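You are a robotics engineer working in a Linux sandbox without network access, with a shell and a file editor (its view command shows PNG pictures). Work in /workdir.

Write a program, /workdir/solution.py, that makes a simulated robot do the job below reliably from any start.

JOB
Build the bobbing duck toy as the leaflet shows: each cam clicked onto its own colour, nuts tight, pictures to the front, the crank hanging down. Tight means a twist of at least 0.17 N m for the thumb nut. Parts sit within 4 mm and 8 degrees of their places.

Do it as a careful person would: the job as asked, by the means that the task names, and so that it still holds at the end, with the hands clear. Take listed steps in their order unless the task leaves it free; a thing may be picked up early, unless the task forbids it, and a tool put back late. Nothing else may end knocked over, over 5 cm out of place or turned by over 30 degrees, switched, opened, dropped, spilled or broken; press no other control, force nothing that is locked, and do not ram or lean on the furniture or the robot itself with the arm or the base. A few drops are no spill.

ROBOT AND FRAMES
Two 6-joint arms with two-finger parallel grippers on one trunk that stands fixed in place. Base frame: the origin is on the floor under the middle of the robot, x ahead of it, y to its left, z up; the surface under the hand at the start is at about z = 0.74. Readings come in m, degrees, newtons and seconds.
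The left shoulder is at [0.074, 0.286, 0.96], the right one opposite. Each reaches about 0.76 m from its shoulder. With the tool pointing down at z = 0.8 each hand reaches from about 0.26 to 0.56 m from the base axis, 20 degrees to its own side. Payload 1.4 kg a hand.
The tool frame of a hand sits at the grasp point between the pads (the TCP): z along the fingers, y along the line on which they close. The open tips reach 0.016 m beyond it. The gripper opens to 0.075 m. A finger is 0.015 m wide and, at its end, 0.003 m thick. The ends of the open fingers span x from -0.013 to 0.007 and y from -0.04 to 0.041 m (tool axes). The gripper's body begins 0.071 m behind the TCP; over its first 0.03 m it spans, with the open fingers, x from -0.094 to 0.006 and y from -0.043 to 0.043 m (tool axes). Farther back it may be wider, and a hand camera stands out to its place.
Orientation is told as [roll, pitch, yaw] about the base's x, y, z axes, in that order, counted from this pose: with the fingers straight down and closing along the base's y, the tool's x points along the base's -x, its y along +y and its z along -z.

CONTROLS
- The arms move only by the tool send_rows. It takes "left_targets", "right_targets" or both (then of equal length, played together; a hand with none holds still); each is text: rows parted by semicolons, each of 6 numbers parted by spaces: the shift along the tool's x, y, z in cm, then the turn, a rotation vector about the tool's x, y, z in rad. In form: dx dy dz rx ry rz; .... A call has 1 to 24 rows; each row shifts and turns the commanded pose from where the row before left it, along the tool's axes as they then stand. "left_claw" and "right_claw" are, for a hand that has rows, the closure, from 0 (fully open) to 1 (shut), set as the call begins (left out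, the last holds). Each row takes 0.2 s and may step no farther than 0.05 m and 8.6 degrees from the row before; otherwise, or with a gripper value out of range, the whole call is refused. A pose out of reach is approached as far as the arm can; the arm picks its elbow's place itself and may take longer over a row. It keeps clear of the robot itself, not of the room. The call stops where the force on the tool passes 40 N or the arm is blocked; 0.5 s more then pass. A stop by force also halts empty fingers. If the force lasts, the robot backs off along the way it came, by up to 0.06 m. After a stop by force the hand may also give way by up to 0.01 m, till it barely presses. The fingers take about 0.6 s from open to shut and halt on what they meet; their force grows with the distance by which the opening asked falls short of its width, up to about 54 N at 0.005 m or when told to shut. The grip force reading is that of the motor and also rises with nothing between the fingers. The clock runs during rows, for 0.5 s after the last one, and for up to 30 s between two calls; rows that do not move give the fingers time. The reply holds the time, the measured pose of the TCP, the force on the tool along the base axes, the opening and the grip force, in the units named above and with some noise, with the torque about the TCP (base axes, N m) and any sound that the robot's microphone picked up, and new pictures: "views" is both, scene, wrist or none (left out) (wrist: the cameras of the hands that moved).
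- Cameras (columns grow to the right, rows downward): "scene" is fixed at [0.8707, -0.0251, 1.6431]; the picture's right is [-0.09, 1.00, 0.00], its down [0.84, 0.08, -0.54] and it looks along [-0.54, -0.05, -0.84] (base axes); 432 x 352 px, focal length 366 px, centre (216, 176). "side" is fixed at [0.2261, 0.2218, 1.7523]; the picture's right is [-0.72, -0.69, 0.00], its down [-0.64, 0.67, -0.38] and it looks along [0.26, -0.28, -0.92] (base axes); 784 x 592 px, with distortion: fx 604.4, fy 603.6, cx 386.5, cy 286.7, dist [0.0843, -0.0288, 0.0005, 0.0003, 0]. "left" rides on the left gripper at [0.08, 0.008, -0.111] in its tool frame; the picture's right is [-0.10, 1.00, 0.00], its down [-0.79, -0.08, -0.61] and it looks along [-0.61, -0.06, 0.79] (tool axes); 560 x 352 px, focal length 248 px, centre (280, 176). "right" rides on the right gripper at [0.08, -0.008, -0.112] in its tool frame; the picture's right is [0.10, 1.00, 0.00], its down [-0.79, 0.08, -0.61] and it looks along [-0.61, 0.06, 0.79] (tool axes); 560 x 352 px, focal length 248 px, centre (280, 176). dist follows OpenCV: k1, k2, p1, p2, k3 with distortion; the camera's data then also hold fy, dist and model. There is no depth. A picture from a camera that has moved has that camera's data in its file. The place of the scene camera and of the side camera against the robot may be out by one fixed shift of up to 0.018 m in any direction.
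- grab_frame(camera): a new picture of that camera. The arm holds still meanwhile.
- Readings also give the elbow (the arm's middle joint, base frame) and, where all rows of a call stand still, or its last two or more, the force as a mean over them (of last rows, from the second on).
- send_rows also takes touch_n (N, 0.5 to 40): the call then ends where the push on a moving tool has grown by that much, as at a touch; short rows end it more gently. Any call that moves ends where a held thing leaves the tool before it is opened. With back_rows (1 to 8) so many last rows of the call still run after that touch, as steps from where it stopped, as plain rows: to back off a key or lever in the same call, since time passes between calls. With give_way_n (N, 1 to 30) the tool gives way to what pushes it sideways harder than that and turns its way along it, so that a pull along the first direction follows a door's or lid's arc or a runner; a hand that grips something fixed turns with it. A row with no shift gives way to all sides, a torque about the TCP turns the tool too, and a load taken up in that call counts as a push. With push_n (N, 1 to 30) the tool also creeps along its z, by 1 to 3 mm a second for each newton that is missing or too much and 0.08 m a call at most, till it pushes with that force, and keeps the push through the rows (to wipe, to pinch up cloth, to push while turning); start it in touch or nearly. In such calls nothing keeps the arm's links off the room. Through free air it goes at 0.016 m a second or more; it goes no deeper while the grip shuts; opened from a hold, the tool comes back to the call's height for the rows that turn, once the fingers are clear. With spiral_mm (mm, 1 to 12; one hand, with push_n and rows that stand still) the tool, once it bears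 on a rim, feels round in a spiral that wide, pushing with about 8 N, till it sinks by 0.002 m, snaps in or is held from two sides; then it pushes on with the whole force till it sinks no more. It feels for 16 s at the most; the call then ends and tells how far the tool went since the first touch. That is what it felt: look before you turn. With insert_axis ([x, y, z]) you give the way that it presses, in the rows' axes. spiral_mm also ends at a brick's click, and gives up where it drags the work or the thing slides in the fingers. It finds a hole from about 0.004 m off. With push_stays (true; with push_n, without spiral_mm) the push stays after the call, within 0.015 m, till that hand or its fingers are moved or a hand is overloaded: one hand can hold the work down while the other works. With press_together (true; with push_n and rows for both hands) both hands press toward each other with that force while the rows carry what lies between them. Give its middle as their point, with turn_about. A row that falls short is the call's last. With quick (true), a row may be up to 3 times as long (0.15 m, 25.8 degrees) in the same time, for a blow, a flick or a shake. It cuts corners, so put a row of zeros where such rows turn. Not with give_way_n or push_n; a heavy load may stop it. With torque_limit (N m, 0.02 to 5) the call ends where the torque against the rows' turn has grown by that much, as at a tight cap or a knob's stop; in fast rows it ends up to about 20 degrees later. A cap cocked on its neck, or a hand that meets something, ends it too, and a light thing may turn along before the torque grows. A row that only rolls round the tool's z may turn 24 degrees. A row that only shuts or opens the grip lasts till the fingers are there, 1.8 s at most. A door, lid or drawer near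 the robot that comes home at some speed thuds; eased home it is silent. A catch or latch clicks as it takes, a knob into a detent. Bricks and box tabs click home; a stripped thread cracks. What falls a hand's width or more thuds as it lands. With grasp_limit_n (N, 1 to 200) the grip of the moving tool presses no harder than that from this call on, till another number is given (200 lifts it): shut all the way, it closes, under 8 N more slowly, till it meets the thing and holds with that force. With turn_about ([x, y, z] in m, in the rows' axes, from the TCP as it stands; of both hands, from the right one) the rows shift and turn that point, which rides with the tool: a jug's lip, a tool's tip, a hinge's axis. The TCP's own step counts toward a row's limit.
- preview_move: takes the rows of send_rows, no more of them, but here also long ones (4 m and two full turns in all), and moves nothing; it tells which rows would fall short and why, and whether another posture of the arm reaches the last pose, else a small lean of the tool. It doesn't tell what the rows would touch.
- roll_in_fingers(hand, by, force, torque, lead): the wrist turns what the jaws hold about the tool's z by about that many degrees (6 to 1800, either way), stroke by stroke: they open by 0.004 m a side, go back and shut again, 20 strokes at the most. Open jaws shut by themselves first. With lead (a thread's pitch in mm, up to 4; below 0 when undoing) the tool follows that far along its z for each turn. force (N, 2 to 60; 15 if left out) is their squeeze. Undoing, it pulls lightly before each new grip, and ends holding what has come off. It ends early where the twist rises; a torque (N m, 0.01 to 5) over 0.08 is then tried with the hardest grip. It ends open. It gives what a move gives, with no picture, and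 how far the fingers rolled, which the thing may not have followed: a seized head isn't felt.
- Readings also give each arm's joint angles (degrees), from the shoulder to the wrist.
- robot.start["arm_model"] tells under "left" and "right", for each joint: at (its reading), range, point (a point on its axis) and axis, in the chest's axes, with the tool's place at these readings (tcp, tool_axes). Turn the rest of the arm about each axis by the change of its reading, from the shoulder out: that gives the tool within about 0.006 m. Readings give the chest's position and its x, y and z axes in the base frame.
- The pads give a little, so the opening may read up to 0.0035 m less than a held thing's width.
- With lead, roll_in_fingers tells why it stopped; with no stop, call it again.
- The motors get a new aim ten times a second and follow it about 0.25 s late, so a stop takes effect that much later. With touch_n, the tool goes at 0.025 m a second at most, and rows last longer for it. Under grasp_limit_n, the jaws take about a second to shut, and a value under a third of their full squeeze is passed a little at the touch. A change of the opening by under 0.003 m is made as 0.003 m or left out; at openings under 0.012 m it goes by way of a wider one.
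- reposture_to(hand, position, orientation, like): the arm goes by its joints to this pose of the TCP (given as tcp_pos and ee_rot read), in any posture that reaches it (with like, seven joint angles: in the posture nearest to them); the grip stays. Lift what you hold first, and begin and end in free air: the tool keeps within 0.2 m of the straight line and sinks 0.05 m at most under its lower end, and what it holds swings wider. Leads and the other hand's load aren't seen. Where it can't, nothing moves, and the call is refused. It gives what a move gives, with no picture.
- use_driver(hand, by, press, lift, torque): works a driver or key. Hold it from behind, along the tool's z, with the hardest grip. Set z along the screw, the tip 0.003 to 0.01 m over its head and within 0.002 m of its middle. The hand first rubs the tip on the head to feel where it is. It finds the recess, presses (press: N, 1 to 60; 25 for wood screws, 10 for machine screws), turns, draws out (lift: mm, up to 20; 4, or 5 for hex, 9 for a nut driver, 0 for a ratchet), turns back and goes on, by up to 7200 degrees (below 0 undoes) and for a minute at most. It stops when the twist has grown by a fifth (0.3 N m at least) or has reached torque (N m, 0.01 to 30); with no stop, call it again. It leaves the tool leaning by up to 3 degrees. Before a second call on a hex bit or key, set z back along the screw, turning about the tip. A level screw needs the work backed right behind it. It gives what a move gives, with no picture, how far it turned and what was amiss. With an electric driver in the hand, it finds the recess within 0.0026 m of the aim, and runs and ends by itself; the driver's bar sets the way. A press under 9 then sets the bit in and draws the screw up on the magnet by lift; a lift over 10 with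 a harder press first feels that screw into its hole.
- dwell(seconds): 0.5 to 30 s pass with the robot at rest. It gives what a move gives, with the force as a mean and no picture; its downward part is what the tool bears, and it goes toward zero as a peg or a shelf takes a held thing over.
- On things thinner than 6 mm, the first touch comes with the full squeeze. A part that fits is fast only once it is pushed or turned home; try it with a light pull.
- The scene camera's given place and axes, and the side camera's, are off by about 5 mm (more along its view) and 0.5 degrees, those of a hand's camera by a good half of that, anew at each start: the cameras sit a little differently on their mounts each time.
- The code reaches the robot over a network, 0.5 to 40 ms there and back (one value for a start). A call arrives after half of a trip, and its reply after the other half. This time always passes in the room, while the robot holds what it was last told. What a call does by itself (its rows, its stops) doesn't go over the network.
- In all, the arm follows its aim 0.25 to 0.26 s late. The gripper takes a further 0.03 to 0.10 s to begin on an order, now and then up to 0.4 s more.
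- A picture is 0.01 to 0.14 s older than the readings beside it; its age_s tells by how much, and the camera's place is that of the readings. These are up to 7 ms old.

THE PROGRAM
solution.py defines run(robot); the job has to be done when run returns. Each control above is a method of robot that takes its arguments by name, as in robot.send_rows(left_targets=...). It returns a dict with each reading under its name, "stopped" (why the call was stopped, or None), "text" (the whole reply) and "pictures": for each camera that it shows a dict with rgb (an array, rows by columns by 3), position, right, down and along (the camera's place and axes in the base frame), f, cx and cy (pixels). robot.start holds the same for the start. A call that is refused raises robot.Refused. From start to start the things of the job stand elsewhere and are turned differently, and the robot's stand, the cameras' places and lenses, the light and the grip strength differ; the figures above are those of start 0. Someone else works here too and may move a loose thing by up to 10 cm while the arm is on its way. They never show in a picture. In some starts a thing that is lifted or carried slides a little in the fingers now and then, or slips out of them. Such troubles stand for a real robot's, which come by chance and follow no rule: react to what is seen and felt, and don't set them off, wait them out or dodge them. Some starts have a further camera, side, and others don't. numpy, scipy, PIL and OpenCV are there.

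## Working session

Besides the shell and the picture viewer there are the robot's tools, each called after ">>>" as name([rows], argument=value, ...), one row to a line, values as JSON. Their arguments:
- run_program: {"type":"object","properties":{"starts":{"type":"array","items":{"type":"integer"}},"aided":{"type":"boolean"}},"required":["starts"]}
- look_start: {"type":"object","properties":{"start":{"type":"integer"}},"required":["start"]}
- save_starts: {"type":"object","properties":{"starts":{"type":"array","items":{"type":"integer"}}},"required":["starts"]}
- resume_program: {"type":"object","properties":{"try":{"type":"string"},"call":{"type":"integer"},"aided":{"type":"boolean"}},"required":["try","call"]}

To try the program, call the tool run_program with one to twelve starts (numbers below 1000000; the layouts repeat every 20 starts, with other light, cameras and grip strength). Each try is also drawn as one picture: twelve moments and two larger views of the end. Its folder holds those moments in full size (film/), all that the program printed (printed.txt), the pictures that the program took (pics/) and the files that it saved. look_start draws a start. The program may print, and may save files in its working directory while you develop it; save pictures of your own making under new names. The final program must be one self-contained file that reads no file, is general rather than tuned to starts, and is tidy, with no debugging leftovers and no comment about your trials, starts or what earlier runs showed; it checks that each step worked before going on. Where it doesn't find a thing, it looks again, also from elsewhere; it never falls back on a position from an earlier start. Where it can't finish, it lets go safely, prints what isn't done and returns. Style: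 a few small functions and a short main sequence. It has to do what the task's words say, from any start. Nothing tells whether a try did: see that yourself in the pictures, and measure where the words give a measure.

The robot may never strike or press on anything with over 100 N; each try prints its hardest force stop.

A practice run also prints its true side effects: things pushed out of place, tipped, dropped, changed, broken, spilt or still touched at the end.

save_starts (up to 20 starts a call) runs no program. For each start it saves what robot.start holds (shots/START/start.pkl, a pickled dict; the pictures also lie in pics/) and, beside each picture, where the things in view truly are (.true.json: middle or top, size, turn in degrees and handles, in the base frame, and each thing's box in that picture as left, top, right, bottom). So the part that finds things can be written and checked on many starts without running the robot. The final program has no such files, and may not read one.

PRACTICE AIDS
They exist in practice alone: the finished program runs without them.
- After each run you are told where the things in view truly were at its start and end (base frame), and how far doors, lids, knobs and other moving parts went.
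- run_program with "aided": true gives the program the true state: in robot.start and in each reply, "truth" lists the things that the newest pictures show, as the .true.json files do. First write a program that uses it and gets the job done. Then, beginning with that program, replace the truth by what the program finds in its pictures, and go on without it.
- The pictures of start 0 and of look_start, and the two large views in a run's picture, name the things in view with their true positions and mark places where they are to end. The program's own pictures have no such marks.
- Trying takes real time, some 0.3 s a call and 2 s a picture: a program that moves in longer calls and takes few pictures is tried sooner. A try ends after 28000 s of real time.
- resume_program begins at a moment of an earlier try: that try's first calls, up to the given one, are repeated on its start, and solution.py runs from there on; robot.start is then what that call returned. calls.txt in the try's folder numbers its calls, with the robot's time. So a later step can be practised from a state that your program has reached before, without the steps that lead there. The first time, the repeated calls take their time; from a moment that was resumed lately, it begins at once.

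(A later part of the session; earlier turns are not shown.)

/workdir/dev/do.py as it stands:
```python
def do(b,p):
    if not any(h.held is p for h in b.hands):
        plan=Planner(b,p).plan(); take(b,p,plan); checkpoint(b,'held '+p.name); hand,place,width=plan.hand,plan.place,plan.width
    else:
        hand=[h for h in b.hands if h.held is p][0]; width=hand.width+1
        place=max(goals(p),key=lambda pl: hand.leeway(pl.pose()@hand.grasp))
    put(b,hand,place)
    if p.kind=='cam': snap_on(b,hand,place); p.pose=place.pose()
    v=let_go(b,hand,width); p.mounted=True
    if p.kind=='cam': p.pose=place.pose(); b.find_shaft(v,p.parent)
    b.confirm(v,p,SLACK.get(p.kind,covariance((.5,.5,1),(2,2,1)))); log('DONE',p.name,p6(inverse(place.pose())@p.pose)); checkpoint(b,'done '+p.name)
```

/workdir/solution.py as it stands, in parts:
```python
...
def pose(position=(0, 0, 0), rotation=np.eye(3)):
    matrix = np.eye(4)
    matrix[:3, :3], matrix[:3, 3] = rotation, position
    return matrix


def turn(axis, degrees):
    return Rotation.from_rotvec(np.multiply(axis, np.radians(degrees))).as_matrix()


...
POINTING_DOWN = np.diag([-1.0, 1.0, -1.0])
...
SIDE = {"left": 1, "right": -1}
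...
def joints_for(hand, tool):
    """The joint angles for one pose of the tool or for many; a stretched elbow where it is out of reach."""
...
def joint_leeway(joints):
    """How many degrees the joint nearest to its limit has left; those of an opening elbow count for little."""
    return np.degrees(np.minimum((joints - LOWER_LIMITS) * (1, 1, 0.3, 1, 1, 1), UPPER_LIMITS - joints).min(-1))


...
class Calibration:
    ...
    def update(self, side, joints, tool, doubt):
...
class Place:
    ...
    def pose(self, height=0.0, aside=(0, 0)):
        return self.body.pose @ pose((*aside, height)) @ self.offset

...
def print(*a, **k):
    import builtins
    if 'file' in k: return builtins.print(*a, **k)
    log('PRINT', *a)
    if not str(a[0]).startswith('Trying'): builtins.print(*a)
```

```bash
cd /workdir && cat src/70_handling.py src/75_fastening.py dev/hooks.py build.py
```

```text
# ------------------------------------------------------------------ handling

HOVER, HOME = 2.5, 1.8
PECKS = [turn(Z, angle)[:2, 0] * radius for radius, angles in (
    (0, (0, 0, 0)), (0.8, (90, 270, 0, 180)), (0, (0, 0)), (1.5, (45, 225, 135, 315)), (2.2, (90, 270, 0, 180))) for angle in angles]
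SLACK = {"deck": covariance((0.5, 0.5, 0.1), (0.05, 0.2, 0.3)),
         "rod": about(pose(28 * Z), covariance((0.3, 0.3, 0.3), (2, 2, 3)))}
ENTRIES = {"shaft": 8, "cam": 6.5}
PUSHES = {"cam": (3, 6), "nut": (4,), "deck": (4, 8), "shaft": (4, 8), "rod": (4, 8), "frog": (1, 4)}


def approach(bench, hand, target, watch, gap):
    """Comes to within a gap of a target, which may shift with each look."""
    way = bench.come_near(hand, target())
    length = np.linalg.norm(way)
    watch(bench.look(hand))
    if np.linalg.norm(hand.miss(shifted(target(), way), PAD)[0][:2]) > 2.5:
        hand.line(shifted(target(), way))
    for left in [length / 2] * int(length > 50) + [min(gap, length)]:
        hand.line(shifted(target(), way * left / max(length, 1)), 8)
        watch(bench.look(hand))


def take(bench, part, plan):
    hand = plan.hand

    def watch(view):
        if not bench.confirm(view, part):
            if not bench.search(view, part):
                part.lose()
            raise Trouble(f"the {part.name} is not where it was")

    hand.set_opening(plan.width + SPARE_OPENING)
    approach(bench, hand, lambda: part.pose @ plan.approach, watch, 5)
    hand.line(part.pose @ plan.approach, 3)
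    hand.settle(part.pose @ plan.approach, within=1.1, tries=3)
    hand.set_opening(0)
    if not max(plan.width - 4.5, 0.3) < hand.width < plan.width + 2:
        hand.set_opening(plan.width + SPARE_OPENING)
        raise Trouble(f"the {part.name} was missed")
    hand.hold(part, plan.grasp)
    hand.heard = ""
    part.mounted = False
    hand.line(shifted(hand.tool(), 22 * Z), 5)


def press(hand, place, force, rocking=(0, 0, 0)):
    """Pushes the held part on its way into a place, and tells how far it still has to go."""
    part, tip = hand.held, inverse(hand.grasp)[:3, 3]
    way = -place.body.pose[:3, 2]
    target = shifted(nudged(part.pose, np.r_[0, 0, 0, np.radians(rocking)]), way * np.clip(place.height(part), 0, 8))
    hand.push(target @ hand.grasp, force * way, tip)
    return place.height(part)


def tilted_seat(bench, hand, place):
    """A cam's seat as the cam comes at it: tilted, so that one foot finds the side of the seat first."""
    for tilt in np.array([10, -10, -16, 16, 22, 28, 0]) * (-1 if bench.shaft_angle(place.body) > -8 else 1):
        offset = pose(rotation=turn(Y, tilt)) @ pose(-(0.5 * np.sign(tilt) + 0.087 * tilt) * X)
        seat = Place(Body("seat", None, place.body.pose @ offset), place.offset, place.depth)
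        if hand.leeway(seat.pose(place.depth + HOVER) @ hand.grasp) > 0:
            break
    return seat


def hook_on(hand, seat, place, aside):
    """Lowers a tilted cam until both feet are past the top of its seat, and rights it."""
    hand.line(seat.pose(place.depth - 9.4, aside) @ hand.grasp, 0.8)
    if seat.height(hand.held) > place.depth - 4:
        return False
    hand.line(place.pose(place.depth - 12.4, aside) @ hand.grasp, 1.2)
    return True


def slide_in(hand, place, aside):
    """Lowers the held part from over its place, and pushes it home if it has entered."""
    part = hand.held
    entered = max(place.depth - ENTRIES.get(part.kind, 2.5), HOME)
    if place.height(part) > entered:
        hand.line(place.pose(entered - 3, aside) @ hand.grasp, 3)
    if place.height(part) > entered and press(hand, place, 2) > entered:
        return False
    height, before = place.height(part), np.inf
    while height > HOME and before - height > 4:
        hand.line(place.pose(max(height - 14, -3), aside) @ hand.grasp, 3)
        height, before = place.height(part), height
    for force in PUSHES.get(part.kind, (8, 15, 22)):
        for rocking in ((0, 0, 0), (0, 1.5, 0), (0, -1.5, 0), (1.5, 0, 0), (-1.5, 0, 0)):
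            if press(hand, place, force, rocking) < HOME:
                return True
    return False


def put(bench, hand, place):
    """Brings the held part to a place and into it, feeling round for the way in."""
    onto_shaft = hand.held.kind == "cam" and place.depth > 0

    def watch(view):
        if onto_shaft:
            bench.find_shaft(view, place.body)
        elif isinstance(place.body, Part):
            bench.confirm(view, place.body, SLACK[place.body.kind])

    def entry():
        return tilted_seat(bench, hand, place) if onto_shaft else place

    def over(aside=(0, 0)):
        return entry().pose(place.depth + HOVER + 0.6 * onto_shaft, aside) @ hand.grasp

    approach(bench, hand, over, watch, 1)
    for peck in PECKS:
        aside = peck * ((0.2, 0.6) if onto_shaft else 1)
        hand.settle(over(aside), inverse(hand.grasp)[:3, 3])
        if (not onto_shaft or hook_on(hand, entry(), place, aside)) and slide_in(hand, place, aside):
            return
        hand.line(shifted(hand.tool(), hand.held.pose[:3, 2] * (place.depth + HOVER + 1.5 - place.height(hand.held))), 3)
        watch(bench.look(hand))
    raise Trouble(f"the {hand.held.name} does not go in")


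def let_go(bench, hand):
    """Opens the fingers and draws back."""
    hand.relax()
    hand.held = None
    hand.set_opening(hand.width + 1 + PARTING)
    hand.line(bench.way_out(hand, hand.tool(), bench.relief()), 6)
# ----------------------------------------------------------------- fastening

SNUG, TIGHT = 0.2, 0.36
NUT_GRIP = 10 + PAD[2]


def snap_on(bench, hand, place):
    """Turns the crank down by the held cam, and presses the cam until it clicks."""
    cam = hand.held
    bench.turn_shaft(place.body, 0)
    hand.line(place.pose(min(place.height(cam), 0)) @ hand.grasp, 3)
    for force in (14, 19, 24, 29, 34):
        if "snap" not in hand.heard:
            press(hand, place, force)
    if "snap" not in hand.heard:
        hand.line(place.pose(place.depth + 6) @ hand.grasp, 3)
        if place.height(cam) > 3:
            raise Trouble(f"the {cam.name} did not click")
    hand.grasp = inverse(place.pose()) @ hand.tool()


def on_stud(bench, hand, nut, height):
    """The hand's pose upright over a nut's stud, turned as it is now."""
    closing = hand.tool()[:3, 1]
    point = apply(bench.base.pose @ nut.goal, (height + NUT_GRIP) * Z)
    return pose(point, turn(Z, np.degrees(np.arctan2(-closing[0], closing[1]))) @ POINTING_DOWN)


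def room_to_roll(hand, tool, sense):
    return next((angle for angle in range(0, 300, 5) if hand.leeway(tool @ pose(rotation=turn(Z, sense * (angle + 5)))) < 0), 0)


def roll(hand, tool, degrees, step, weight=0.0, **options):
    angles = np.linspace(0, degrees, int(abs(degrees) / step) + 2)[1:]
    return hand.follow([hand.joints_at(tool @ pose(rotation=turn(Z, angle))) for angle in angles], weight, **options)


def stroke(bench, hand, height):
    """Turns the held nut as far as the wrist goes, slowly where it gets stiff; tells how far, or None once it is tight."""
    first, slow_steps = room_to_roll(hand, on_stud(bench, hand, hand.held, height), 1), 0
    for _ in range(30):
        tool = on_stud(bench, hand, hand.held, height)
        room = room_to_roll(hand, tool, 1)
        if room < 10:
            break
        if slow_steps:
            roll(hand, tool, 5, 3, 12)
            if hand.twist > TIGHT:
                return None
            slow_steps = 2 if hand.twist > SNUG else slow_steps - 1
        elif not roll(hand, tool, room / np.ceil(room / 120), 5.5, 7, torque_limit=SNUG) or hand.twist > SNUG:
            slow_steps = 2
    return first - room


def screw_on(bench, hand):
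    """Runs the held nut down its stud, stroke by stroke, until it is tight. Bearing down keeps the base from turning."""
    nut, height = hand.held, THREAD
    for _ in range(24):
        turned = stroke(bench, hand, height)
        if turned is None:
            hand.grasp = inverse(bench.base.pose @ nut.goal) @ hand.tool()
            return
        height = max(height - turned / 360, 0)
        hand.relax()
        hand.held = None
        hand.set_opening(45)
        tool = on_stud(bench, hand, nut, height)
        roll(hand, tool, -30 * (room_to_roll(hand, tool, -1) // 30), 15, quick=True)
        nut.pose = bench.base.pose @ nut.goal @ pose(height * Z)
        bench.look(hand)
        hand.settle(on_stud(bench, hand, nut, height), within=1.3, tries=2)
        hand.set_opening(0)
        hand.held, hand.grasp = nut, inverse(nut.pose) @ hand.tool()
        hand.first_grasp = hand.grasp
    let_go(bench, hand)
    raise Trouble(f"the {nut.name} does not get tight")


def hang_crank(bench, shaft):
    """Looks at the crank, and centres its handle between the fingers until it hangs straight down."""
    for _ in range(4):
        planner = Planner(bench, shaft, [((0, -135, -22), X, 30)])
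        hanging = bench.base.pose @ shaft.goal
        ratings = planner.rate_taking(hanging)
        side, i = np.unravel_index(ratings.argmax(), ratings.shape)
        if ratings.max() == 0:
            break
        hand, grasp = bench.hands[side], planner.grasps[i]
        hand.set_opening(planner.widths[i] + SPARE_OPENING)
        bench.come_near(hand, hanging @ grasp)
        bench.find_shaft(bench.look(hand), shaft)
        if abs(bench.shaft_angle(shaft)) < 3.5:
            return
        hand.line(pose(shaft.pose[:3, 3], bench.base.pose[:3, :3]) @ grasp, 4)
        hand.settle(pose(shaft.pose[:3, 3], bench.base.pose[:3, :3]) @ grasp, within=0.6)
        for opening in (30, 21, 13):
            hand.set_opening(opening)
        bench.turn_shaft(shaft, 0)
        let_go(bench, hand)
    raise Trouble("the crank does not hang straight down")
# ---- development harness (not part of the final program)
import sys, os, time, pickle, traceback
np.set_printoptions(precision=2, suppress=True, linewidth=200)
_LOG = None; _N = [0]; _T0 = time.time(); _BENCH = [None]; _CALLS = [0]; _NOW = [0.0]
def log(*a):
    print('[%d %.0f]' % (_CALLS[0], _NOW[0]), *a, file=_LOG, flush=True)
def p6(m): return '(%.1f %.1f %.1f | %.1f %.1f %.1f)' % (*m[:3, 3], *np.degrees(rotvec(m)))
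def d6(a, b):
    r = b[:3, :3] @ a[:3, :3].T
    return '(%.1f %.1f %.1f | %.1f %.1f %.1f)' % (*(b[:3, 3] - a[:3, 3]), *np.degrees(rotvec(r)))
def _save(view):
    d = view.record; d.update(after={b.name: b.pose for b in view.bodies if b.pose is not None and not b.name.startswith(('finger', 'palm'))}, camera_after=view.photo.pose)
    os.makedirs('look', exist_ok=True); pickle.dump(d, open('look/%03d.pkl' % d['n'], 'wb'))
_orient = Bench.orient
def _logged_orient(self, hand, photo, lost=False):
    before = hand.tool(); base = self.base.pose; t = time.process_time(); _N[0] += 1; n = _N[0]
    record = dict(n=n, f=photo.focal, call=_CALLS[0], kit=self.calibration.kit, rgb=photo.rgb.astype(np.uint8), camera=photo.pose, side=hand.side, width=hand.width, mount=hand.mount, joints=hand.joints,
                  poses={b.name: b.pose for b in self.bodies()}, held=hand.held and hand.held.name, grasp=hand.first_grasp, spread=self.calibration.tool_spread(hand.side, hand.joints), mounted=[p.name for p in self.mounted()], subjects=[])
    try: view = _orient(self, hand, photo, lost)
    except Trouble:
        os.makedirs('look', exist_ok=True); pickle.dump(dict(record, after=record['poses'], camera_after=photo.pose), open('look/%03d.pkl' % n, 'wb')); log('LOOK', n, 'BAD'); raise
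    view.record = record; _save(view); moved = np.abs(difference(base, self.base.pose) * (1, 1, 1, 57, 57, 57)).max() > 0.5
    log('LOOK', n, hand.side[0], d6(before, hand.tool()), ' '.join('%.2f/%d' % (view.found[b].sum() / max(1, len(view.found[b])), len(view.found[b])) for b in (self.mat, self.racks, self.base)), 'base' + d6(base, self.base.pose) if moved else '', '%.1fs' % (time.process_time() - t) if time.process_time() - t > 1 else '')
    return view
Bench.orient = _logged_orient
_vfit = View.fit
def _logged_vfit(self, guesses, watched, least, tries=1):
    b = watched[0]; before = b.pose; ok = _vfit(self, guesses, watched, least, tries)
    if hasattr(self, 'record'):
        if not _QUIET[0]: log('   fit', b.name, 'ok' if ok else 'NO', '%.2f/%d' % (self.share(b), len(self.found[b])), d6(before, b.pose), 's%.0f' % guesses[0].surprise())
        self.record['subjects'].append((b.name,)); _save(self)
    return ok
View.fit = _logged_vfit
_QUIET = [False]; _search = Bench.search
def _logged_search(self, view, part):
    _QUIET[0] = True; t = time.process_time(); ok = _search(self, view, part); _QUIET[0] = False; _save(view)
    log('   search', part.name, p6(part.pose) if ok else 'none', '%.1fs' % (time.process_time() - t)); return ok
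Bench.search = _logged_search
_REC = []
_send = Hand.send
def _logged_send(self, aims, **options):
    before = self.joints; ok = _send(self, aims, **options); r = self.reply; s = self.side
    _REC.append(dict(call=_CALLS[0], side=s, aims=np.array(aims), before=before, joints=self.joints, force=r[s + '_ft_force'], mean=r.get(s + '_mean force'), torque=r[s + '_wrist_torque'], width=self.width, grip=r[s + '_finger_force'], ok=ok, held=self.held and self.held.name, tool=self.tool(), options=options))
    return ok
Hand.send = _logged_send
def snap(name, hand, bench=None):
    hand.send([hand.aim], views='wrist'); p = hand.reply['pictures'][hand.side]
    pickle.dump(dict(picture=p, camera=hand.tool() @ hand.mount, tool=hand.tool(), width=hand.width, grasp=hand.grasp), open(name + '.pkl', 'wb')); cv2.imwrite(name + '.png', p['rgb'][..., ::-1])
class _Robot:
    def __init__(self, robot): self._r = robot; self.start = robot.start
    def __getattr__(self, name):
        f = getattr(self._r, name)
        if not callable(f) or isinstance(f, type): return f
        def call(*a, **k):
            r = f(*a, **k); _CALLS[0] += 1; _NOW[0] = r.get('time', _NOW[0])
            if 'out of reach' in r.get('text', ''): log('SHORT', [l for l in r['text'].split('\n') if 'out of reach' in l])
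            if r.get('stopped'): log('STOPPED', name, r['stopped'])
            extra = [l for l in r.get('text', '').split('\n') if any(w in l.lower() for w in ('sound', 'heard', 'click', 'thud', 'crack'))]
            if extra: log('SOUND', extra)
            return r
        return call
def checkpoint(bench, tag):
    robots = [h.robot for h in bench.hands]; replies = [h.reply for h in bench.hands]
    for h in bench.hands: h.robot = None; h.reply = {k: v for k, v in h.reply.items() if k != 'pictures'}
    state = dict(cal=bench.calibration.__dict__, hands=[{k: (v.name if isinstance(v, Body) else v) for k, v in h.__dict__.items() if k != 'calibration'} for h in bench.hands],
                 bodies={b.name: {k: v for k, v in b.__dict__.items() if k not in ('shape', 'parent', 'goal', 'grips', 'depth', 'symmetries', 'rack')} for b in [bench.base] + bench.parts}, calls=_CALLS[0], n=_N[0])
    os.makedirs('ck', exist_ok=True); pickle.dump(state, open('ck/%d.pkl' % _CALLS[0], 'wb'))
    for h, r, y in zip(bench.hands, robots, replies): h.robot = r; h.reply = y
    log('CHECKPOINT', tag, 'call', _CALLS[0])
def restore(robot, path):
    state = pickle.load(open(path, 'rb')); init = Hand.__init__
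    Hand.__init__ = lambda self, robot, side, calibration: setattr(self, 'calibration', calibration)
    bench = Bench(robot); Hand.__init__ = init
    bench.calibration.__dict__.update(state['cal']); named = {b.name: b for b in [bench.base] + bench.parts}
    for name, d in state['bodies'].items():
        d = dict(d); d.pop('goal', None); named[name].__dict__.update(d)
    for h, d in zip(bench.hands, state['hands']):
        h.heard = ''; h.__dict__.update(d); h.robot = robot; h.held = named.get(h.held)
    _CALLS[0] = state['calls']; _N[0] = state['n']
    return bench
def part(bench, name): return next(p for p in bench.parts if p.name == name)
_main = globals().get('run')
def run(robot):
    global _LOG
    _LOG = open('log.txt', 'w')
    try: (globals().get('experiment') or _main)(_Robot(robot))
    except Exception:
        log(traceback.format_exc()); print(traceback.format_exc()[-160:])
    pickle.dump(_REC, open('sends.pkl', 'wb'))
    log('END real %.0f cpu %.0f' % (time.time() - _T0, time.process_time()))
def _where(hand, place):
    P = inverse(place.pose()) @ hand.held.pose; return p6(P)
def _wrap(name, before=None, after=None):
    f = globals()[name]
    def g(*a, **k):
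        if before: log(name, before(*a, **k))
        r = f(*a, **k)
        if after: log(name, '->', after(r, *a, **k))
        return r
    globals()[name] = g
_wrap('take', lambda b, p, pl: '%s %s w%.0f lean %.0f leeway %.0f' % (p.name, pl.hand.side, pl.width, np.degrees(np.arccos(-(p.pose @ pl.approach)[2, 2].clip(-1, 1))), pl.hand.leeway(p.pose @ pl.approach)),
      lambda r, b, p, pl: 'width %.1f/%.1f grasp off %s' % (pl.hand.held_width, pl.hand.width, p6(inverse(pl.grasp) @ pl.hand.grasp)))
_wrap('slide_in', lambda h, pl, aside: '%s from %s' % (np.round(aside, 1), _where(h, pl)), lambda r, h, pl, aside: '%s %s' % (r, _where(h, pl)))
_press = press
def press(hand, place, force, *a):
    before = _where(hand, place); r = _press(hand, place, force, *a); log('   press', force, a, before, '->', _where(hand, place), hand.reply[hand.side + '_ft_force']); return r
_find_turn = Bench.find_turn
def _logged_find_turn(self, view, shaft):
    a = _find_turn(self, view, shaft); log('   turn %.1f' % a); return a
Bench.find_turn = _logged_find_turn
_wrap('hook_on', lambda h, seat, pl, aside: '%s tilt %.0f from %s' % (np.round(aside, 1), np.degrees(rotvec(inverse(pl.body.pose) @ seat.body.pose)[1]), _where(h, seat)), lambda r, h, seat, pl, aside: '%s %s' % (r, _where(h, pl if r else seat)))
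_carry = carry
def carry(bench, p):
    _BENCH[0] = bench
    checkpoint(bench, 'carry ' + p.name)
    try: _carry(bench, p)
    except Trouble as t: log('TROUBLE', t); raise
    except Exception: log('ERROR', traceback.format_exc()); raise
    log('DONE' if p.mounted else 'NOT HOME', p.name, 'lost' if p.pose is None else p6(inverse(bench.base.pose @ p.goal) @ p.pose))
_wrap('stroke', None, lambda r, b, h, z: '%s height %.1f twist %.2f' % (r, z, h.twist))
_wrap('roll', None, lambda r, h, t, d, *a, **k: '%.0f %s twist %.2f' % (d, r, h.twist))
_wrap('hang_crank', lambda b, s: '', lambda r, b, s: 'angle %.1f base %s' % (b.shaft_angle(s), p6(b.base.pose)))
_wrap('put', lambda b, h, pl: '%s -> %s %s' % (h.held.name, pl.body.name, p6(pl.offset)))
def print(*a, **k):
    import builtins
    if 'file' in k: return builtins.print(*a, **k)
    log('PRINT', *a)
    if not str(a[0]).startswith('Trying'): builtins.print(*a)
"""build.py [dev [experiment.py]] -> solution.py"""
import glob,sys
text='\n\n'.join(open(f).read().strip('\n')+'\n' for f in sorted(glob.glob('/workdir/src/*.py')))
if len(sys.argv)>1:
    text+='\n\n'+open('/workdir/dev/hooks.py').read()
    if len(sys.argv)>2 and 'do(' in open(sys.argv[2]).read(): text+='\n\n'+open('/workdir/dev/do.py').read()
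    if len(sys.argv)>2: text+='\n\n'+open(sys.argv[2]).read()
compile(text,'solution.py','exec')
open('/workdir/solution.py','w').write(text)
print(len(text.split('\n')),'lines')
```

```bash
cd /workdir && python3 build.py dev
```

```text
2059 lines
```

>>> run_program(starts=[0,1,7,10])

```text
start 0: the program ran to its end; ended at 918 s after 579 calls; force stops 0; side effects: none; picture: runs/035_start0/film.png
truly, at the start (base frame, m): side cheek middle [0.534, 0.26, 0.792], turned -90.0 degrees; side cheek middle [0.534, 0.16, 0.792], turned -90.0 degrees; crankshaft middle [0.529, -0.061, 0.778], turned -90.0 degrees; pond deck middle [0.274, -0.06, 0.757], turned -90.0 degrees; push rod middle [0.534, -0.27, 0.789], turned -90.0 degrees; rod duck middle [0.374, -0.259, 0.765], turned -90.0 degrees; push rod middle [0.534, -0.33, 0.789], turned -90.0 degrees; rod duck middle [0.368, -0.314, 0.765], turned 160.0 degrees; push rod middle [0.534, -0.39, 0.789], turned -90.0 degrees; rod duck middle [0.374, -0.403, 0.765], turned -90.0 degrees; teal wave crest middle [0.399, 0.23, 0.767], turned -90.0 degrees; blue wave crest middle [0.464, 0.23, 0.772], turned -90.0 degrees; bulrush middle [0.329, 0.275, 0.793], turned -90.0 degrees; bulrush middle [0.329, 0.145, 0.793], turned -90.0 degrees; card frog middle [0.329, 0.21, 0.774], turned -90.0 degrees; red cam middle [0.459, -0.395, 0.765], turned -90.0 degrees
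truly, at the end (base frame, m): side cheek middle [0.316, -0.012, 0.795], turned -170.0 degrees; side cheek middle [0.353, -0.208, 0.795], turned -170.0 degrees; crankshaft middle [0.337, -0.125, 0.792], turned -79.0 degrees; pond deck middle [0.334, -0.11, 0.845], turned -79.0 degrees; push rod middle [0.534, -0.27, 0.789], turned -90.0 degrees; rod duck middle [0.375, -0.261, 0.765], turned -89.0 degrees; push rod middle [0.534, -0.33, 0.789], turned -90.0 degrees; rod duck middle [0.368, -0.314, 0.765], turned 160.0 degrees; push rod middle [0.534, -0.39, 0.789], turned -90.0 degrees; rod duck middle [0.374, -0.403, 0.765], turned -90.0 degrees; teal wave crest middle [0.399, 0.23, 0.767], turned -90.0 degrees; blue wave crest middle [0.464, 0.23, 0.772], turned -90.0 degrees; bulrush middle [0.329, 0.275, 0.793], turned -90.0 degrees; bulrush middle [0.329, 0.145, 0.793], turned -90.0 degrees; card frog middle [0.329, 0.21, 0.774], turned -90.0 degrees; red cam middle [0.326, -0.065, 0.811], turned 101.0 degrees
Not done: left nut, right nut, teal wave, navy wave, red cam's rod, green cam's rod, blue cam's rod, red cam's duck, green cam's duck, blue cam's duck, right bulrush, left bulrush, card frog, the hanging crank

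start 1: the program ran to its end; ended at 790 s after 385 calls; force stops 0; side effects: none; picture: runs/035_start1/film.png
truly, at the start (base frame, m): side cheek middle [0.534, 0.36, 0.792], turned -90.0 degrees; side cheek middle [0.534, 0.26, 0.792], turned -90.0 degrees; crankshaft middle [0.529, 0.039, 0.778], turned -90.0 degrees; pond deck middle [0.274, 0.04, 0.757], turned -90.0 degrees; push rod middle [0.534, -0.17, 0.789], turned -90.0 degrees; rod duck middle [0.368, -0.175, 0.765], turned -112.0 degrees; push rod middle [0.534, -0.23, 0.789], turned -90.0 degrees; rod duck middle [0.391, -0.231, 0.765], turned 156.0 degrees; push rod middle [0.534, -0.29, 0.789], turned -90.0 degrees; rod duck middle [0.36, -0.292, 0.765], turned 6.0 degrees; teal wave crest middle [0.399, 0.33, 0.767], turned -90.0 degrees; blue wave crest middle [0.464, 0.33, 0.772], turned -90.0 degrees; bulrush middle [0.329, 0.375, 0.793], turned -90.0 degrees; bulrush middle [0.329, 0.245, 0.793], turned -90.0 degrees; card frog middle [0.329, 0.31, 0.774], turned -90.0 degrees; red cam middle [0.459, -0.295, 0.765], turned -90.0 degrees
truly, at the end (base frame, m): side cheek middle [0.431, 0.145, 0.795], turned 128.0 degrees; side cheek middle [0.273, 0.022, 0.795], turned 128.0 degrees; crankshaft middle [0.34, 0.074, 0.792], turned -142.0 degrees; pond deck middle [0.352, 0.084, 0.845], turned -142.0 degrees; push rod middle [0.534, -0.17, 0.789], turned -90.0 degrees; rod duck middle [0.368, -0.175, 0.765], turned -112.0 degrees; push rod middle [0.534, -0.23, 0.789], turned -90.0 degrees; rod duck middle [0.391, -0.231, 0.765], turned 156.0 degrees; push rod middle [0.534, -0.29, 0.789], turned -90.0 degrees; rod duck middle [0.36, -0.292, 0.765], turned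 6.0 degrees; teal wave crest middle [0.399, 0.33, 0.767], turned -90.0 degrees; blue wave crest middle [0.464, 0.33, 0.772], turned -90.0 degrees; bulrush middle [0.329, 0.375, 0.793], turned -90.0 degrees; bulrush middle [0.329, 0.245, 0.793], turned -90.0 degrees; card frog middle [0.329, 0.31, 0.774], turned -90.0 degrees; red cam middle [0.388, 0.111, 0.811], turned 38.0 degrees
Not done: right nut, teal wave, navy wave, red cam's rod, green cam's rod, blue cam's rod, red cam's duck, green cam's duck, blue cam's duck, right bulrush, left bulrush, card frog, the hanging crank

start 7: the program ran to its end; ended at 327 s after 183 calls; force stops 0; side effects: none; picture: runs/035_start7/film.png
truly, at the start (base frame, m): side cheek middle [0.484, 0.21, 0.792], turned -90.0 degrees; side cheek middle [0.484, 0.11, 0.792], turned -90.0 degrees; crankshaft middle [0.479, -0.111, 0.778], turned -90.0 degrees; pond deck middle [0.224, -0.11, 0.757], turned -90.0 degrees; push rod middle [0.484, -0.32, 0.789], turned -90.0 degrees; rod duck middle [0.309, -0.3, 0.765], turned -67.0 degrees; push rod middle [0.484, -0.38, 0.789], turned -90.0 degrees; rod duck middle [0.332, -0.368, 0.765], turned -90.0 degrees; push rod middle [0.484, -0.44, 0.789], turned -90.0 degrees; rod duck middle [0.324, -0.453, 0.765], turned -90.0 degrees; teal wave crest middle [0.349, 0.18, 0.767], turned -90.0 degrees; blue wave crest middle [0.414, 0.18, 0.772], turned -90.0 degrees; bulrush middle [0.279, 0.225, 0.793], turned -90.0 degrees; bulrush middle [0.279, 0.095, 0.793], turned -90.0 degrees; card frog middle [0.279, 0.16, 0.774], turned -90.0 degrees; red cam middle [0.409, -0.445, 0.765], turned -90.0 degrees
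truly, at the end (base frame, m): side cheek middle [0.359, -0.01, 0.795], turned -180.0 degrees; side cheek middle [0.359, -0.21, 0.795], turned 0.0 degrees; crankshaft middle [0.359, -0.127, 0.792], turned -90.0 degrees; pond deck middle [0.224, -0.11, 0.757], turned -90.0 degrees; push rod middle [0.484, -0.32, 0.789], turned -90.0 degrees; rod duck middle [0.309, -0.3, 0.765], turned -67.0 degrees; push rod middle [0.484, -0.38, 0.789], turned -90.0 degrees; rod duck middle [0.332, -0.368, 0.765], turned -89.0 degrees; push rod middle [0.484, -0.44, 0.789], turned -90.0 degrees; rod duck middle [0.324, -0.453, 0.765], turned -90.0 degrees; teal wave crest middle [0.349, 0.18, 0.767], turned -90.0 degrees; blue wave crest middle [0.414, 0.18, 0.772], turned -90.0 degrees; bulrush middle [0.279, 0.225, 0.793], turned -90.0 degrees; bulrush middle [0.279, 0.095, 0.793], turned -90.0 degrees; card frog middle [0.279, 0.16, 0.774], turned -90.0 degrees; red cam middle [0.359, -0.066, 0.811], turned 90.0 degrees
Not done: pond deck, left nut, right nut, teal wave, navy wave, red cam's rod, green cam's rod, blue cam's rod, red cam's duck, green cam's duck, blue cam's duck, right bulrush, left bulrush, card frog, the hanging crank

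start 10: the program ran to its end; ended at 716 s after 474 calls; force stops 0; side effects: none; picture: runs/035_start10/film.png
truly, at the start (base frame, m): side cheek middle [0.584, 0.26, 0.792], turned -90.0 degrees; side cheek middle [0.584, 0.16, 0.792], turned -90.0 degrees; crankshaft middle [0.579, -0.061, 0.778], turned -90.0 degrees; pond deck middle [0.324, -0.06, 0.757], turned -90.0 degrees; push rod middle [0.584, -0.27, 0.789], turned -90.0 degrees; rod duck middle [0.427, -0.246, 0.765], turned 71.0 degrees; push rod middle [0.584, -0.33, 0.789], turned -90.0 degrees; rod duck middle [0.426, -0.313, 0.765], turned 103.0 degrees; push rod middle [0.584, -0.39, 0.789], turned -90.0 degrees; rod duck middle [0.424, -0.403, 0.765], turned -90.0 degrees; teal wave crest middle [0.449, 0.23, 0.767], turned -90.0 degrees; blue wave crest middle [0.514, 0.23, 0.772], turned -90.0 degrees; bulrush middle [0.379, 0.275, 0.793], turned -90.0 degrees; bulrush middle [0.379, 0.145, 0.793], turned -90.0 degrees; card frog middle [0.379, 0.21, 0.774], turned -90.0 degrees; red cam middle [0.509, -0.395, 0.765], turned -90.0 degrees
truly, at the end (base frame, m): side cheek middle [0.459, 0.042, 0.795], turned -180.0 degrees; side cheek middle [0.46, -0.158, 0.795], turned -180.0 degrees; crankshaft middle [0.459, -0.072, 0.792], turned -90.0 degrees; pond deck middle [0.459, -0.058, 0.845], turned -90.0 degrees; push rod middle [0.584, -0.27, 0.789], turned -90.0 degrees; rod duck middle [0.427, -0.246, 0.765], turned 71.0 degrees; push rod middle [0.584, -0.33, 0.789], turned -90.0 degrees; rod duck middle [0.426, -0.313, 0.765], turned 103.0 degrees; push rod middle [0.584, -0.39, 0.789], turned -90.0 degrees; rod duck middle [0.424, -0.403, 0.765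], turned -90.0 degrees; teal wave crest middle [0.449, 0.23, 0.767], turned -90.0 degrees; blue wave crest middle [0.514, 0.23, 0.772], turned -90.0 degrees; bulrush middle [0.379, 0.275, 0.793], turned -90.0 degrees; bulrush middle [0.379, 0.145, 0.793], turned -90.0 degrees; card frog middle [0.379, 0.21, 0.774], turned -90.0 degrees; red cam middle [0.459, -0.012, 0.811], turned -90.0 degrees
Not done: left nut, right nut, teal wave, navy wave, red cam's rod, green cam's rod, blue cam's rod, red cam's duck, green cam's duck, blue cam's duck, right bulrush, left bulrush, card frog, the hanging crank
```

```bash
cd /workdir; for s in 0 1 7 10; do echo == $s; grep "TROUBLE\|ERROR\|DONE\|NOT HOME\|END\|SOUND" runs/035_start$s/log.txt | cut -c1-170; done
```

```text
== 0
[39 79] DONE right cheek (-0.3 -0.8 -0.0 | -0.9 0.3 -0.0)
[64 115] DONE left cheek (0.4 -0.0 -0.1 | 0.1 0.2 0.1)
[89 156] DONE crank shaft (0.3 -0.3 0.6 | -0.4 -0.2 -0.1)
[119 206] SOUND ['heard: snap']
[123 212] DONE blue cam (-0.6 -2.2 1.2 | -0.3 -10.3 -0.1)
[152 262] SOUND ['heard: snap']
[156 267] DONE green cam (-0.6 -1.7 0.9 | -0.0 -9.4 -1.5)
[218 378] SOUND ['heard: snap']
[222 383] DONE red cam (1.4 0.8 0.2 | 0.2 -5.0 -0.0)
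[273 447] DONE pond deck (-0.5 0.1 0.1 | -0.1 -0.5 0.0)
[490 719] TROUBLE the left nut does not get tight
[531 780] TROUBLE the left nut slipped out of the fingers
[559 842] TROUBLE the left nut was missed
[571 864] TROUBLE the left nut has slid in the fingers
[571 864] TROUBLE no way was found to carry the left nut
[571 864] TROUBLE no way was found to carry the left nut
[571 864] TROUBLE no way was found to carry the left nut
[571 864] TROUBLE no way was found to carry the left nut
[571 864] TROUBLE no way was found to carry the left nut
[571 864] TROUBLE no way was found to carry the left nut
[579 918] END real 1429 cpu 111
== 1
[37 72] DONE right cheek (-0.4 -0.1 -0.2 | -0.0 0.1 0.1)
[63 111] DONE left cheek (-0.4 -0.2 -0.5 | 0.1 0.2 -0.1)
[86 143] DONE crank shaft (0.7 -0.5 0.1 | 0.1 1.3 -0.0)
[119 208] SOUND ['heard: snap']
[123 213] DONE blue cam (0.1 -1.5 -0.2 | -0.0 -5.7 -0.0)
[160 279] SOUND ['heard: snap']
[164 284] DONE green cam (0.4 -0.7 0.1 | -0.1 -0.2 -0.2)
[190 331] SOUND ['heard: snap']
[194 336] DONE red cam (0.6 0.7 -0.2 | -0.2 1.0 -0.0)
[222 380] DONE pond deck (-0.4 0.0 -0.4 | 0.2 0.5 -0.0)
[243 420] NOT HOME left nut (-105.2 -244.2 -102.7 | 0.0 0.2 -0.1)
[248 438] TROUBLE the left nut is not where it was
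[363 717] TROUBLE the left camera does not make out the kit
[366 727] TROUBLE the left camera does not make out the kit
[369 736] TROUBLE the left camera does not make out the kit
[372 745] TROUBLE the left camera does not make out the kit
[375 754] TROUBLE the left camera does not make out the kit
[378 763] TROUBLE the left camera does not make out the kit
[381 772] TROUBLE the left camera does not make out the kit
[384 781] TROUBLE the left camera does not make out the kit
[385 790] END real 1232 cpu 106
== 7
[43 86] DONE right cheek (-1.0 0.7 0.1 | 0.5 0.1 -0.1)
[68 125] DONE left cheek (-0.4 -0.2 -0.7 | 0.0 0.0 -0.2)
[94 168] DONE crank shaft (0.8 0.1 0.1 | -0.1 0.3 0.1)
[117 206] SOUND ['heard: snap']
[121 212] DONE blue cam (0.0 -0.6 0.9 | 0.3 -5.3 -0.2)
[145 257] SOUND ['heard: snap']
[149 262] DONE green cam (-0.3 -0.6 0.5 | 0.2 0.5 0.2)
[177 311] SOUND ['heard: snap']
[181 316] DONE red cam (-0.4 -1.4 0.3 | 0.4 -0.1 0.0)
[181 316] TROUBLE no way was found to carry the pond deck
[181 316] TROUBLE no way was found to carry the pond deck
[181 316] TROUBLE no way was found to carry the pond deck
[181 316] TROUBLE no way was found to carry the pond deck
[181 316] TROUBLE no way was found to carry the pond deck
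[181 316] TROUBLE no way was found to carry the pond deck
[181 316] TROUBLE no way was found to carry the pond deck
[181 316] TROUBLE no way was found to carry the pond deck
[181 316] TROUBLE no way was found to carry the pond deck
[181 316] TROUBLE no way was found to carry the pond deck
[183 327] END real 389 cpu 40
== 10
[62 99] DONE right cheek (0.3 -0.4 -0.2 | -0.1 0.1 -0.2)
[98 146] DONE left cheek (0.2 -0.8 -0.6 | -0.2 0.1 -0.0)
[123 188] DONE crank shaft (-0.4 0.3 0.0 | -0.1 -0.8 0.0)
[172 270] SOUND ['heard: snap']
[176 276] DONE blue cam (1.5 -1.7 0.4 | 0.5 2.3 -0.4)
[213 343] SOUND ['heard: snap']
[217 348] DONE green cam (0.3 -0.8 -0.1 | -0.1 3.2 1.1)
[258 414] SOUND ['heard: snap']
[262 419] DONE red cam (-0.1 1.4 0.9 | -0.2 -3.5 0.2)
[289 460] DONE pond deck (-0.6 0.2 0.0 | -0.1 -0.0 -0.0)
[314 504] NOT HOME left nut (-150.8 -80.6 -104.3 | -0.0 -0.2 -1.6)
[473 681] TROUBLE the left nut does not get tight
[473 681] TROUBLE no way was found to carry the left nut
[473 681] TROUBLE no way was found to carry the left nut
[473 681] TROUBLE no way was found to carry the left nut
[473 681] TROUBLE no way was found to carry the left nut
[473 681] TROUBLE no way was found to carry the left nut
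[473 681] TROUBLE no way was found to carry the left nut
[473 681] TROUBLE no way was found to carry the left nut
[473 681] TROUBLE no way was found to carry the left nut
[474 716] END real 1048 cpu 111
```

```bash
cd /workdir && awk -F'[][ ]' '$2>=273 && $2<=400' runs/035_start0/log.txt | grep -v "  fit\|search" | cut -c1-170 | head -120
```

```text
[273 447] LOOK 46 r (0.3 0.4 0.3 | 0.1 -0.1 -0.1) 0.99/573 0.84/106 0.95/85  
[273 447] DONE pond deck (-0.5 0.1 0.1 | -0.1 -0.5 0.0)
[273 447] CHECKPOINT carry left nut call 273
[273 447] take left nut right w25 lean 0 leeway 29
[276 454] LOOK 47 r (1.7 1.5 0.5 | 0.7 -0.5 0.1) 0.97/767 0.98/56 0.77/35 base(0.1 -0.6 -0.0 | 0.0 0.0 -0.1) 
[279 457] LOOK 48 r (0.1 -0.3 0.1 | 0.0 0.0 -0.0) 0.96/695 0.92/49 1.00/23  
[285 464] take -> width 23.2/23.2 grasp off (2.4 -0.0 -0.3 | 0.0 0.4 -0.0)
[285 464] put left nut -> base (16.0 80.0 110.0 | -0.0 -0.0 -150.0)
[288 473] LOOK 49 r (-0.6 -2.1 -2.3 | -0.3 0.2 -0.0) 0.96/715 0.84/90 0.96/181 base(0.3 1.0 0.0 | -0.0 -0.0 0.1) 
[291 476] LOOK 50 r (-0.5 0.3 0.2 | 0.0 -0.1 0.1) 0.97/763 0.87/94 0.99/180  
[297 481] slide_in [0. 0.] from (0.8 0.3 9.7 | 0.2 -0.3 -0.2)
[300 485]    press 4 ((0, 0, 0),) (-0.5 -0.5 -0.9 | 0.1 0.2 0.1) -> (-0.3 -0.2 -0.9 | 0.2 0.1 -0.0) [3.2, 2.4, 5.2]
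[300 485] slide_in -> True (-0.3 -0.2 -0.9 | 0.2 0.1 -0.0)
[300 485] stroke -> 0 height 6.0 twist -0.02
[303 488] roll -> -30 True twist -0.02
[304 489] LOOK 51 r (1.4 -1.2 -0.2 | -0.0 -0.0 -0.2) 0.96/718 0.97/238 0.96/273  
[308 494] roll -> 30 True twist 0.08
[308 494] stroke -> 30 height 6.0 twist 0.08
[311 497] roll -> -30 True twist -0.04
[312 498] LOOK 52 r (0.3 -0.5 -0.3 | -0.1 0.0 -0.1) 0.95/713 0.99/242 0.96/267  
[316 503] roll -> 30 True twist 0.06
[316 503] stroke -> 30 height 5.9 twist 0.06
[319 507] roll -> -30 True twist -0.02
[320 507] LOOK 53 r (-0.3 0.3 0.1 | -0.1 -0.0 0.1) 0.96/700 0.98/253 0.98/252  
[324 513] roll -> 35 True twist 0.05
[324 513] stroke -> 35 height 5.8 twist 0.05
[327 517] roll -> -30 True twist -0.05
[328 517] LOOK 54 r (0.0 0.1 0.1 | 0.1 0.0 -0.0) 0.96/747 0.98/248 0.96/254  
[332 522] STOPPED send_rows stopped in row 4 (right hand): the torque grew by the amount asked; the commanded pose is now the measured one
[333 522] roll -> 30 False twist -0.05
[334 524] roll -> 5 True twist 0.05
[335 525] roll -> 5 True twist 0.06
[336 526] roll -> 15 True twist 0.05
[336 526] stroke -> 30 height 5.7 twist 0.05
[339 530] roll -> -30 True twist -0.04
[340 530] LOOK 55 r (-0.0 -0.1 -0.1 | -0.0 0.0 -0.0) 0.96/720 0.99/237 0.97/268 base(-0.2 -0.5 -0.0 | -0.0 -0.0 0.2) 
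[342 534] roll -> 30 True twist 0.09
[342 534] stroke -> 30 height 5.7 twist 0.09
[345 537] roll -> -30 True twist -0.03
[346 538] LOOK 56 r (-0.5 0.5 -0.0 | -0.0 0.0 0.1) 0.97/726 0.98/244 0.98/256 base(0.3 0.6 -0.0 | -0.0 -0.0 -0.1) 
[349 542] roll -> 30 True twist 0.08
[349 542] stroke -> 30 height 5.6 twist 0.08
[352 546] roll -> -30 True twist -0.03
[353 546] LOOK 57 r (0.3 -0.1 0.1 | 0.0 -0.0 -0.0) 0.96/718 0.98/232 0.98/267  
[355 551] roll -> 30 True twist 0.10
[355 551] stroke -> 30 height 5.5 twist 0.10
[358 554] roll -> -30 True twist -0.06
[359 555] LOOK 58 r (-0.5 0.4 -0.1 | -0.0 -0.0 0.1) 0.98/700 0.98/243 0.98/257  
[363 560] roll -> 30 True twist 0.06
[363 560] stroke -> 30 height 5.4 twist 0.06
[366 564] roll -> -30 True twist -0.09
[367 565] LOOK 59 r (0.9 -0.9 0.1 | 0.1 0.0 -0.1) 0.96/707 0.98/240 0.97/273  
[369 569] roll -> 30 True twist 0.07
[369 569] stroke -> 30 height 5.3 twist 0.07
[372 572] roll -> -30 True twist -0.06
[373 573] LOOK 60 r (-1.3 1.7 0.0 | 0.0 -0.0 0.2) 0.97/707 0.99/243 0.96/257  
[377 579] roll -> 30 True twist 0.06
[377 579] stroke -> 30 height 5.2 twist 0.06
[380 583] roll -> -30 True twist -0.05
[381 583] LOOK 61 r (0.8 -1.0 -0.0 | -0.0 -0.0 -0.1) 0.96/709 0.98/239 0.96/256 base(-0.5 -0.7 -0.0 | -0.0 -0.0 0.1) 
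[383 587] roll -> 30 True twist 0.08
[383 587] stroke -> 30 height 5.2 twist 0.08
[386 591] roll -> -30 True twist -0.05
[387 591] LOOK 62 r (0.5 -0.5 -0.3 | 0.0 0.0 -0.1) 0.96/713 0.99/240 0.97/258  
[389 595] roll -> 30 True twist 0.10
[389 595] stroke -> 30 height 5.1 twist 0.10
[392 599] roll -> -30 True twist -0.05
[393 599] LOOK 63 r (-0.5 0.4 0.3 | -0.0 0.0 0.1) 0.97/715 0.98/250 0.96/261  
[397 605] roll -> 30 True twist 0.07
[397 605] stroke -> 30 height 5.0 twist 0.07
[400 609] roll -> -30 True twist -0.01
```

View /workdir/runs/035_start0/film.png

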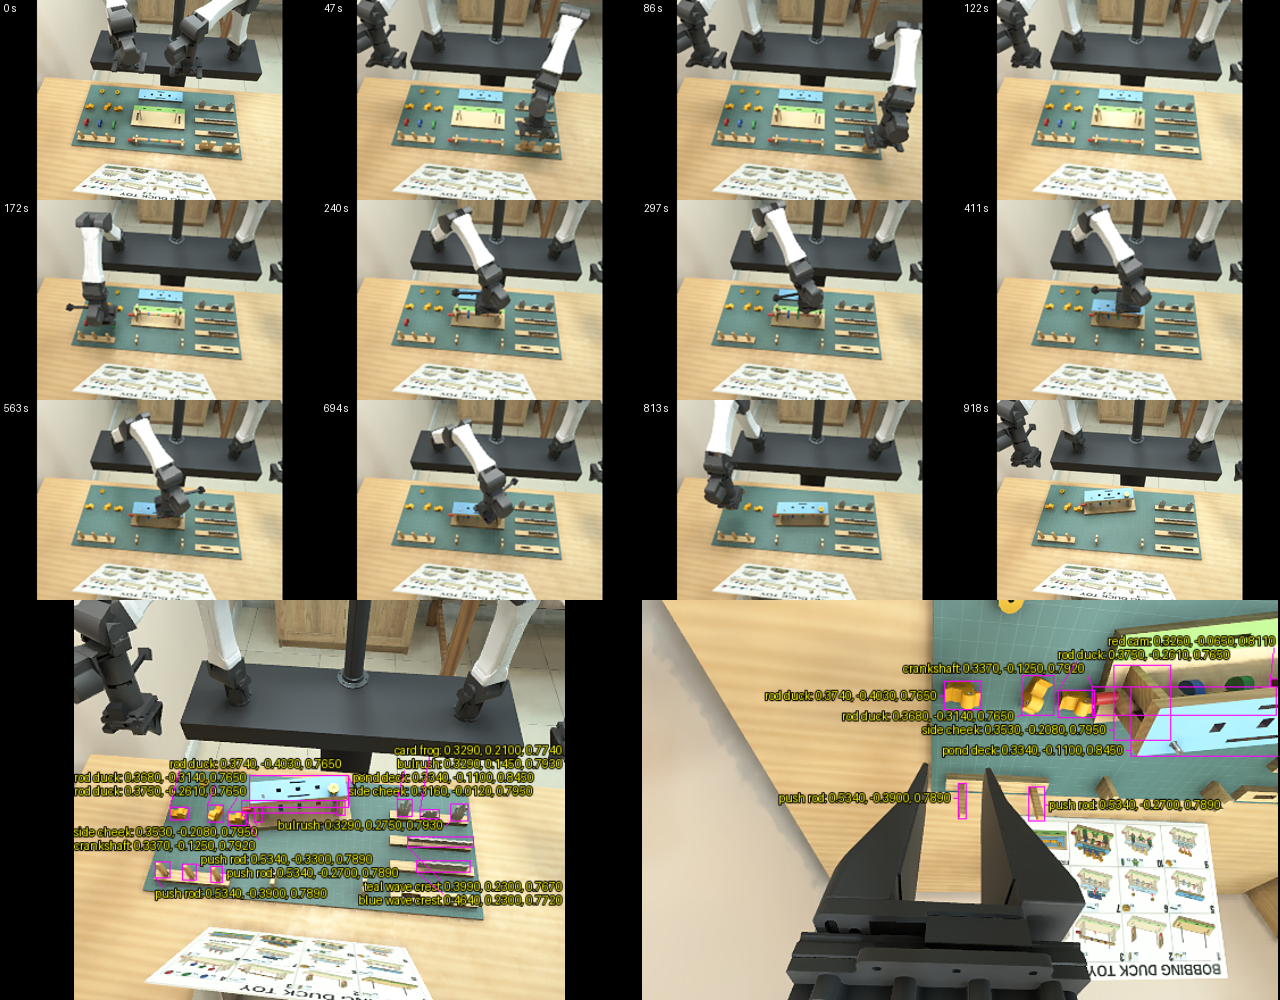

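```bash
cd /workdir && cat dev/lib.py | head -40; cat dev/feas.py; cat > dev/t13.py <<'EOF'
import runpy, numpy as np
G=runpy.run_path('/workdir/solution.py'); globals().update({k:v for k,v in G.items() if not k.startswith('__') and k!='print'})
for xc,yc in ((409,-60),(409,40),(409,-10),(359,90),(359,-60),(359,-110),(359,-10),(359,40),(459,-60),(459,-10)):
    for sy in (80,-80):
        s=''
        for side in SIDE:
            angs=np.arange(-180,180,5)
            ok=[joint_leeway(joints_for(side,pose((xc+16,yc+sy,749+104+3+19),turn(Z,a)@POINTING_DOWN)))>0 for a in angs]
            s+=' %s %s'%(side[0],''.join('#' if o else '.' for o in ok))
        print('%4d %4d %3d'%(xc,yc,sy),s)
EOF
python3 dev/t13.py
```

```text
import glob,sys,pickle,time
sys.path.insert(0,'/workdir/dev')
def load(upto='99'):
    g={}
    for f in sorted(glob.glob('/workdir/src/*.py')):
        if f.split('/')[-1][:2]<=upto: exec(compile(open(f).read(),f,'exec'),g)
    return g
from lib import *
G=load('69'); globals().update(G)
np.set_printoptions(precision=1,suppress=True,linewidth=200)
def bench(c):
    init=Hand.__init__
    def fake(self,robot,side,cal): self.side,self.calibration,self.held,self.sag=side,cal,None,0
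    Hand.__init__=fake; b=Bench(None); Hand.__init__=init
    b.calibration.kit=pose((*c,749)); B={p.name:p for p in b.parts}
    for c,y in(('red',-335),('blue',-270),('green',-205)): B[c+' cam'].pose=pose((50,y,CAMS[c][2]-CAMS[c][1]))
    B['left nut'].pose=pose((-135,-225,0)); B['right nut'].pose=pose((-135,-305,0))
    for c,p in zip(SEATS,((-35,-201),(-55,-273),(-35,-345))): B[c+" cam's duck"].pose=pose((*p,0))
    return b,B
centres=[(359,-110),(359,-60),(359,90),(409,-60),(409,40),(459,-60),(459,-10)]
def describe(b,p,pl):
    h=pl.hand; t0,t1=p.pose@pl.approach,pl.place.pose()@pl.grasp; R=b.relief(p)
    return '%s%s w%2d t%2d L%2d/%2d c%d/%d'%(h.side[0],'*' if pl.place.body is b.mat else ' ',pl.width,np.degrees(np.arccos(-t0[2,2].clip(-1,1))),min(99,h.leeway(t0)),h.leeway(shifted(t1,(pl.place.depth+8)*Z)),min(9,R.clearance(apply(t0,gripper_cloud(round(min(75,pl.width+14)))))),min(9,R.clearance(apply(t1,gripper_cloud(round(min(75,pl.width+6)))))))
if __name__=='__main__':
    print(centres); W=[bench(c) for c in centres]
    for k in range(len(W[0][0].parts)):
        out=[]; t=time.time()
        for b,B in W:
            p=b.parts[k]
            if len(sys.argv)<2 or p.kind in sys.argv[1:]:
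                try: out.append(describe(b,p,Planner(b,p).plan()))
                except (Trouble,ValueError): out.append('none'.ljust(23))
            p.pose=p.goal; p.mounted=True
        if out: print('%-12s'%p.name[:12].replace("cam's",''),'|'.join(out),'%.0fs'%(time.time()-t),flush=True)
 409  -60  80  l .....#######################..#######################................... r .....................##########...........................###########...
 409  -60 -80  l ........................................................................ r .................################################################.......
 409   40  80  l .......################################################................. r ........................................................................
 409   40 -80  l ....#######..................................#######.................... r ....................################################################....
 409  -10  80  l ......################################################.................. r ......................#.............................................#...
 409  -10 -80  l ........................................................................ r ..................#################################################.....
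 359   90  80  l ........################################################................ r ........................................................................
 359   90 -80  l ....################################################.................... r .....................################################################...
 359  -60  80  l ....################################################.................... r ......................################################################..
 359  -60 -80  l ........................................................................ r ..................################################################......
 359 -110  80  l ...################################################..................... r .....................################################################...
 359 -110 -80  l ........................................................................ r ................#################################################.......
 359  -10  80  l .....################################################................... r ......................###########...........................##########..
 359  -10 -80  l ..######....................................######...................... r ...................################################################.....
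 359   40  80  l ......#################################################................. r ........................................................................
 359   40 -80  l ...###################..........###################..................... r ....................#################################################...
 459  -60  80  l ......######...................................#######.................. r ........................................................................
 459  -60 -80  l ........................................................................ r .................################################################.......
 459  -10  80  l .......##############....................##############................. r ........................................................................
 459  -10 -80  l ........................................................................ r ..................##################............##################......
```

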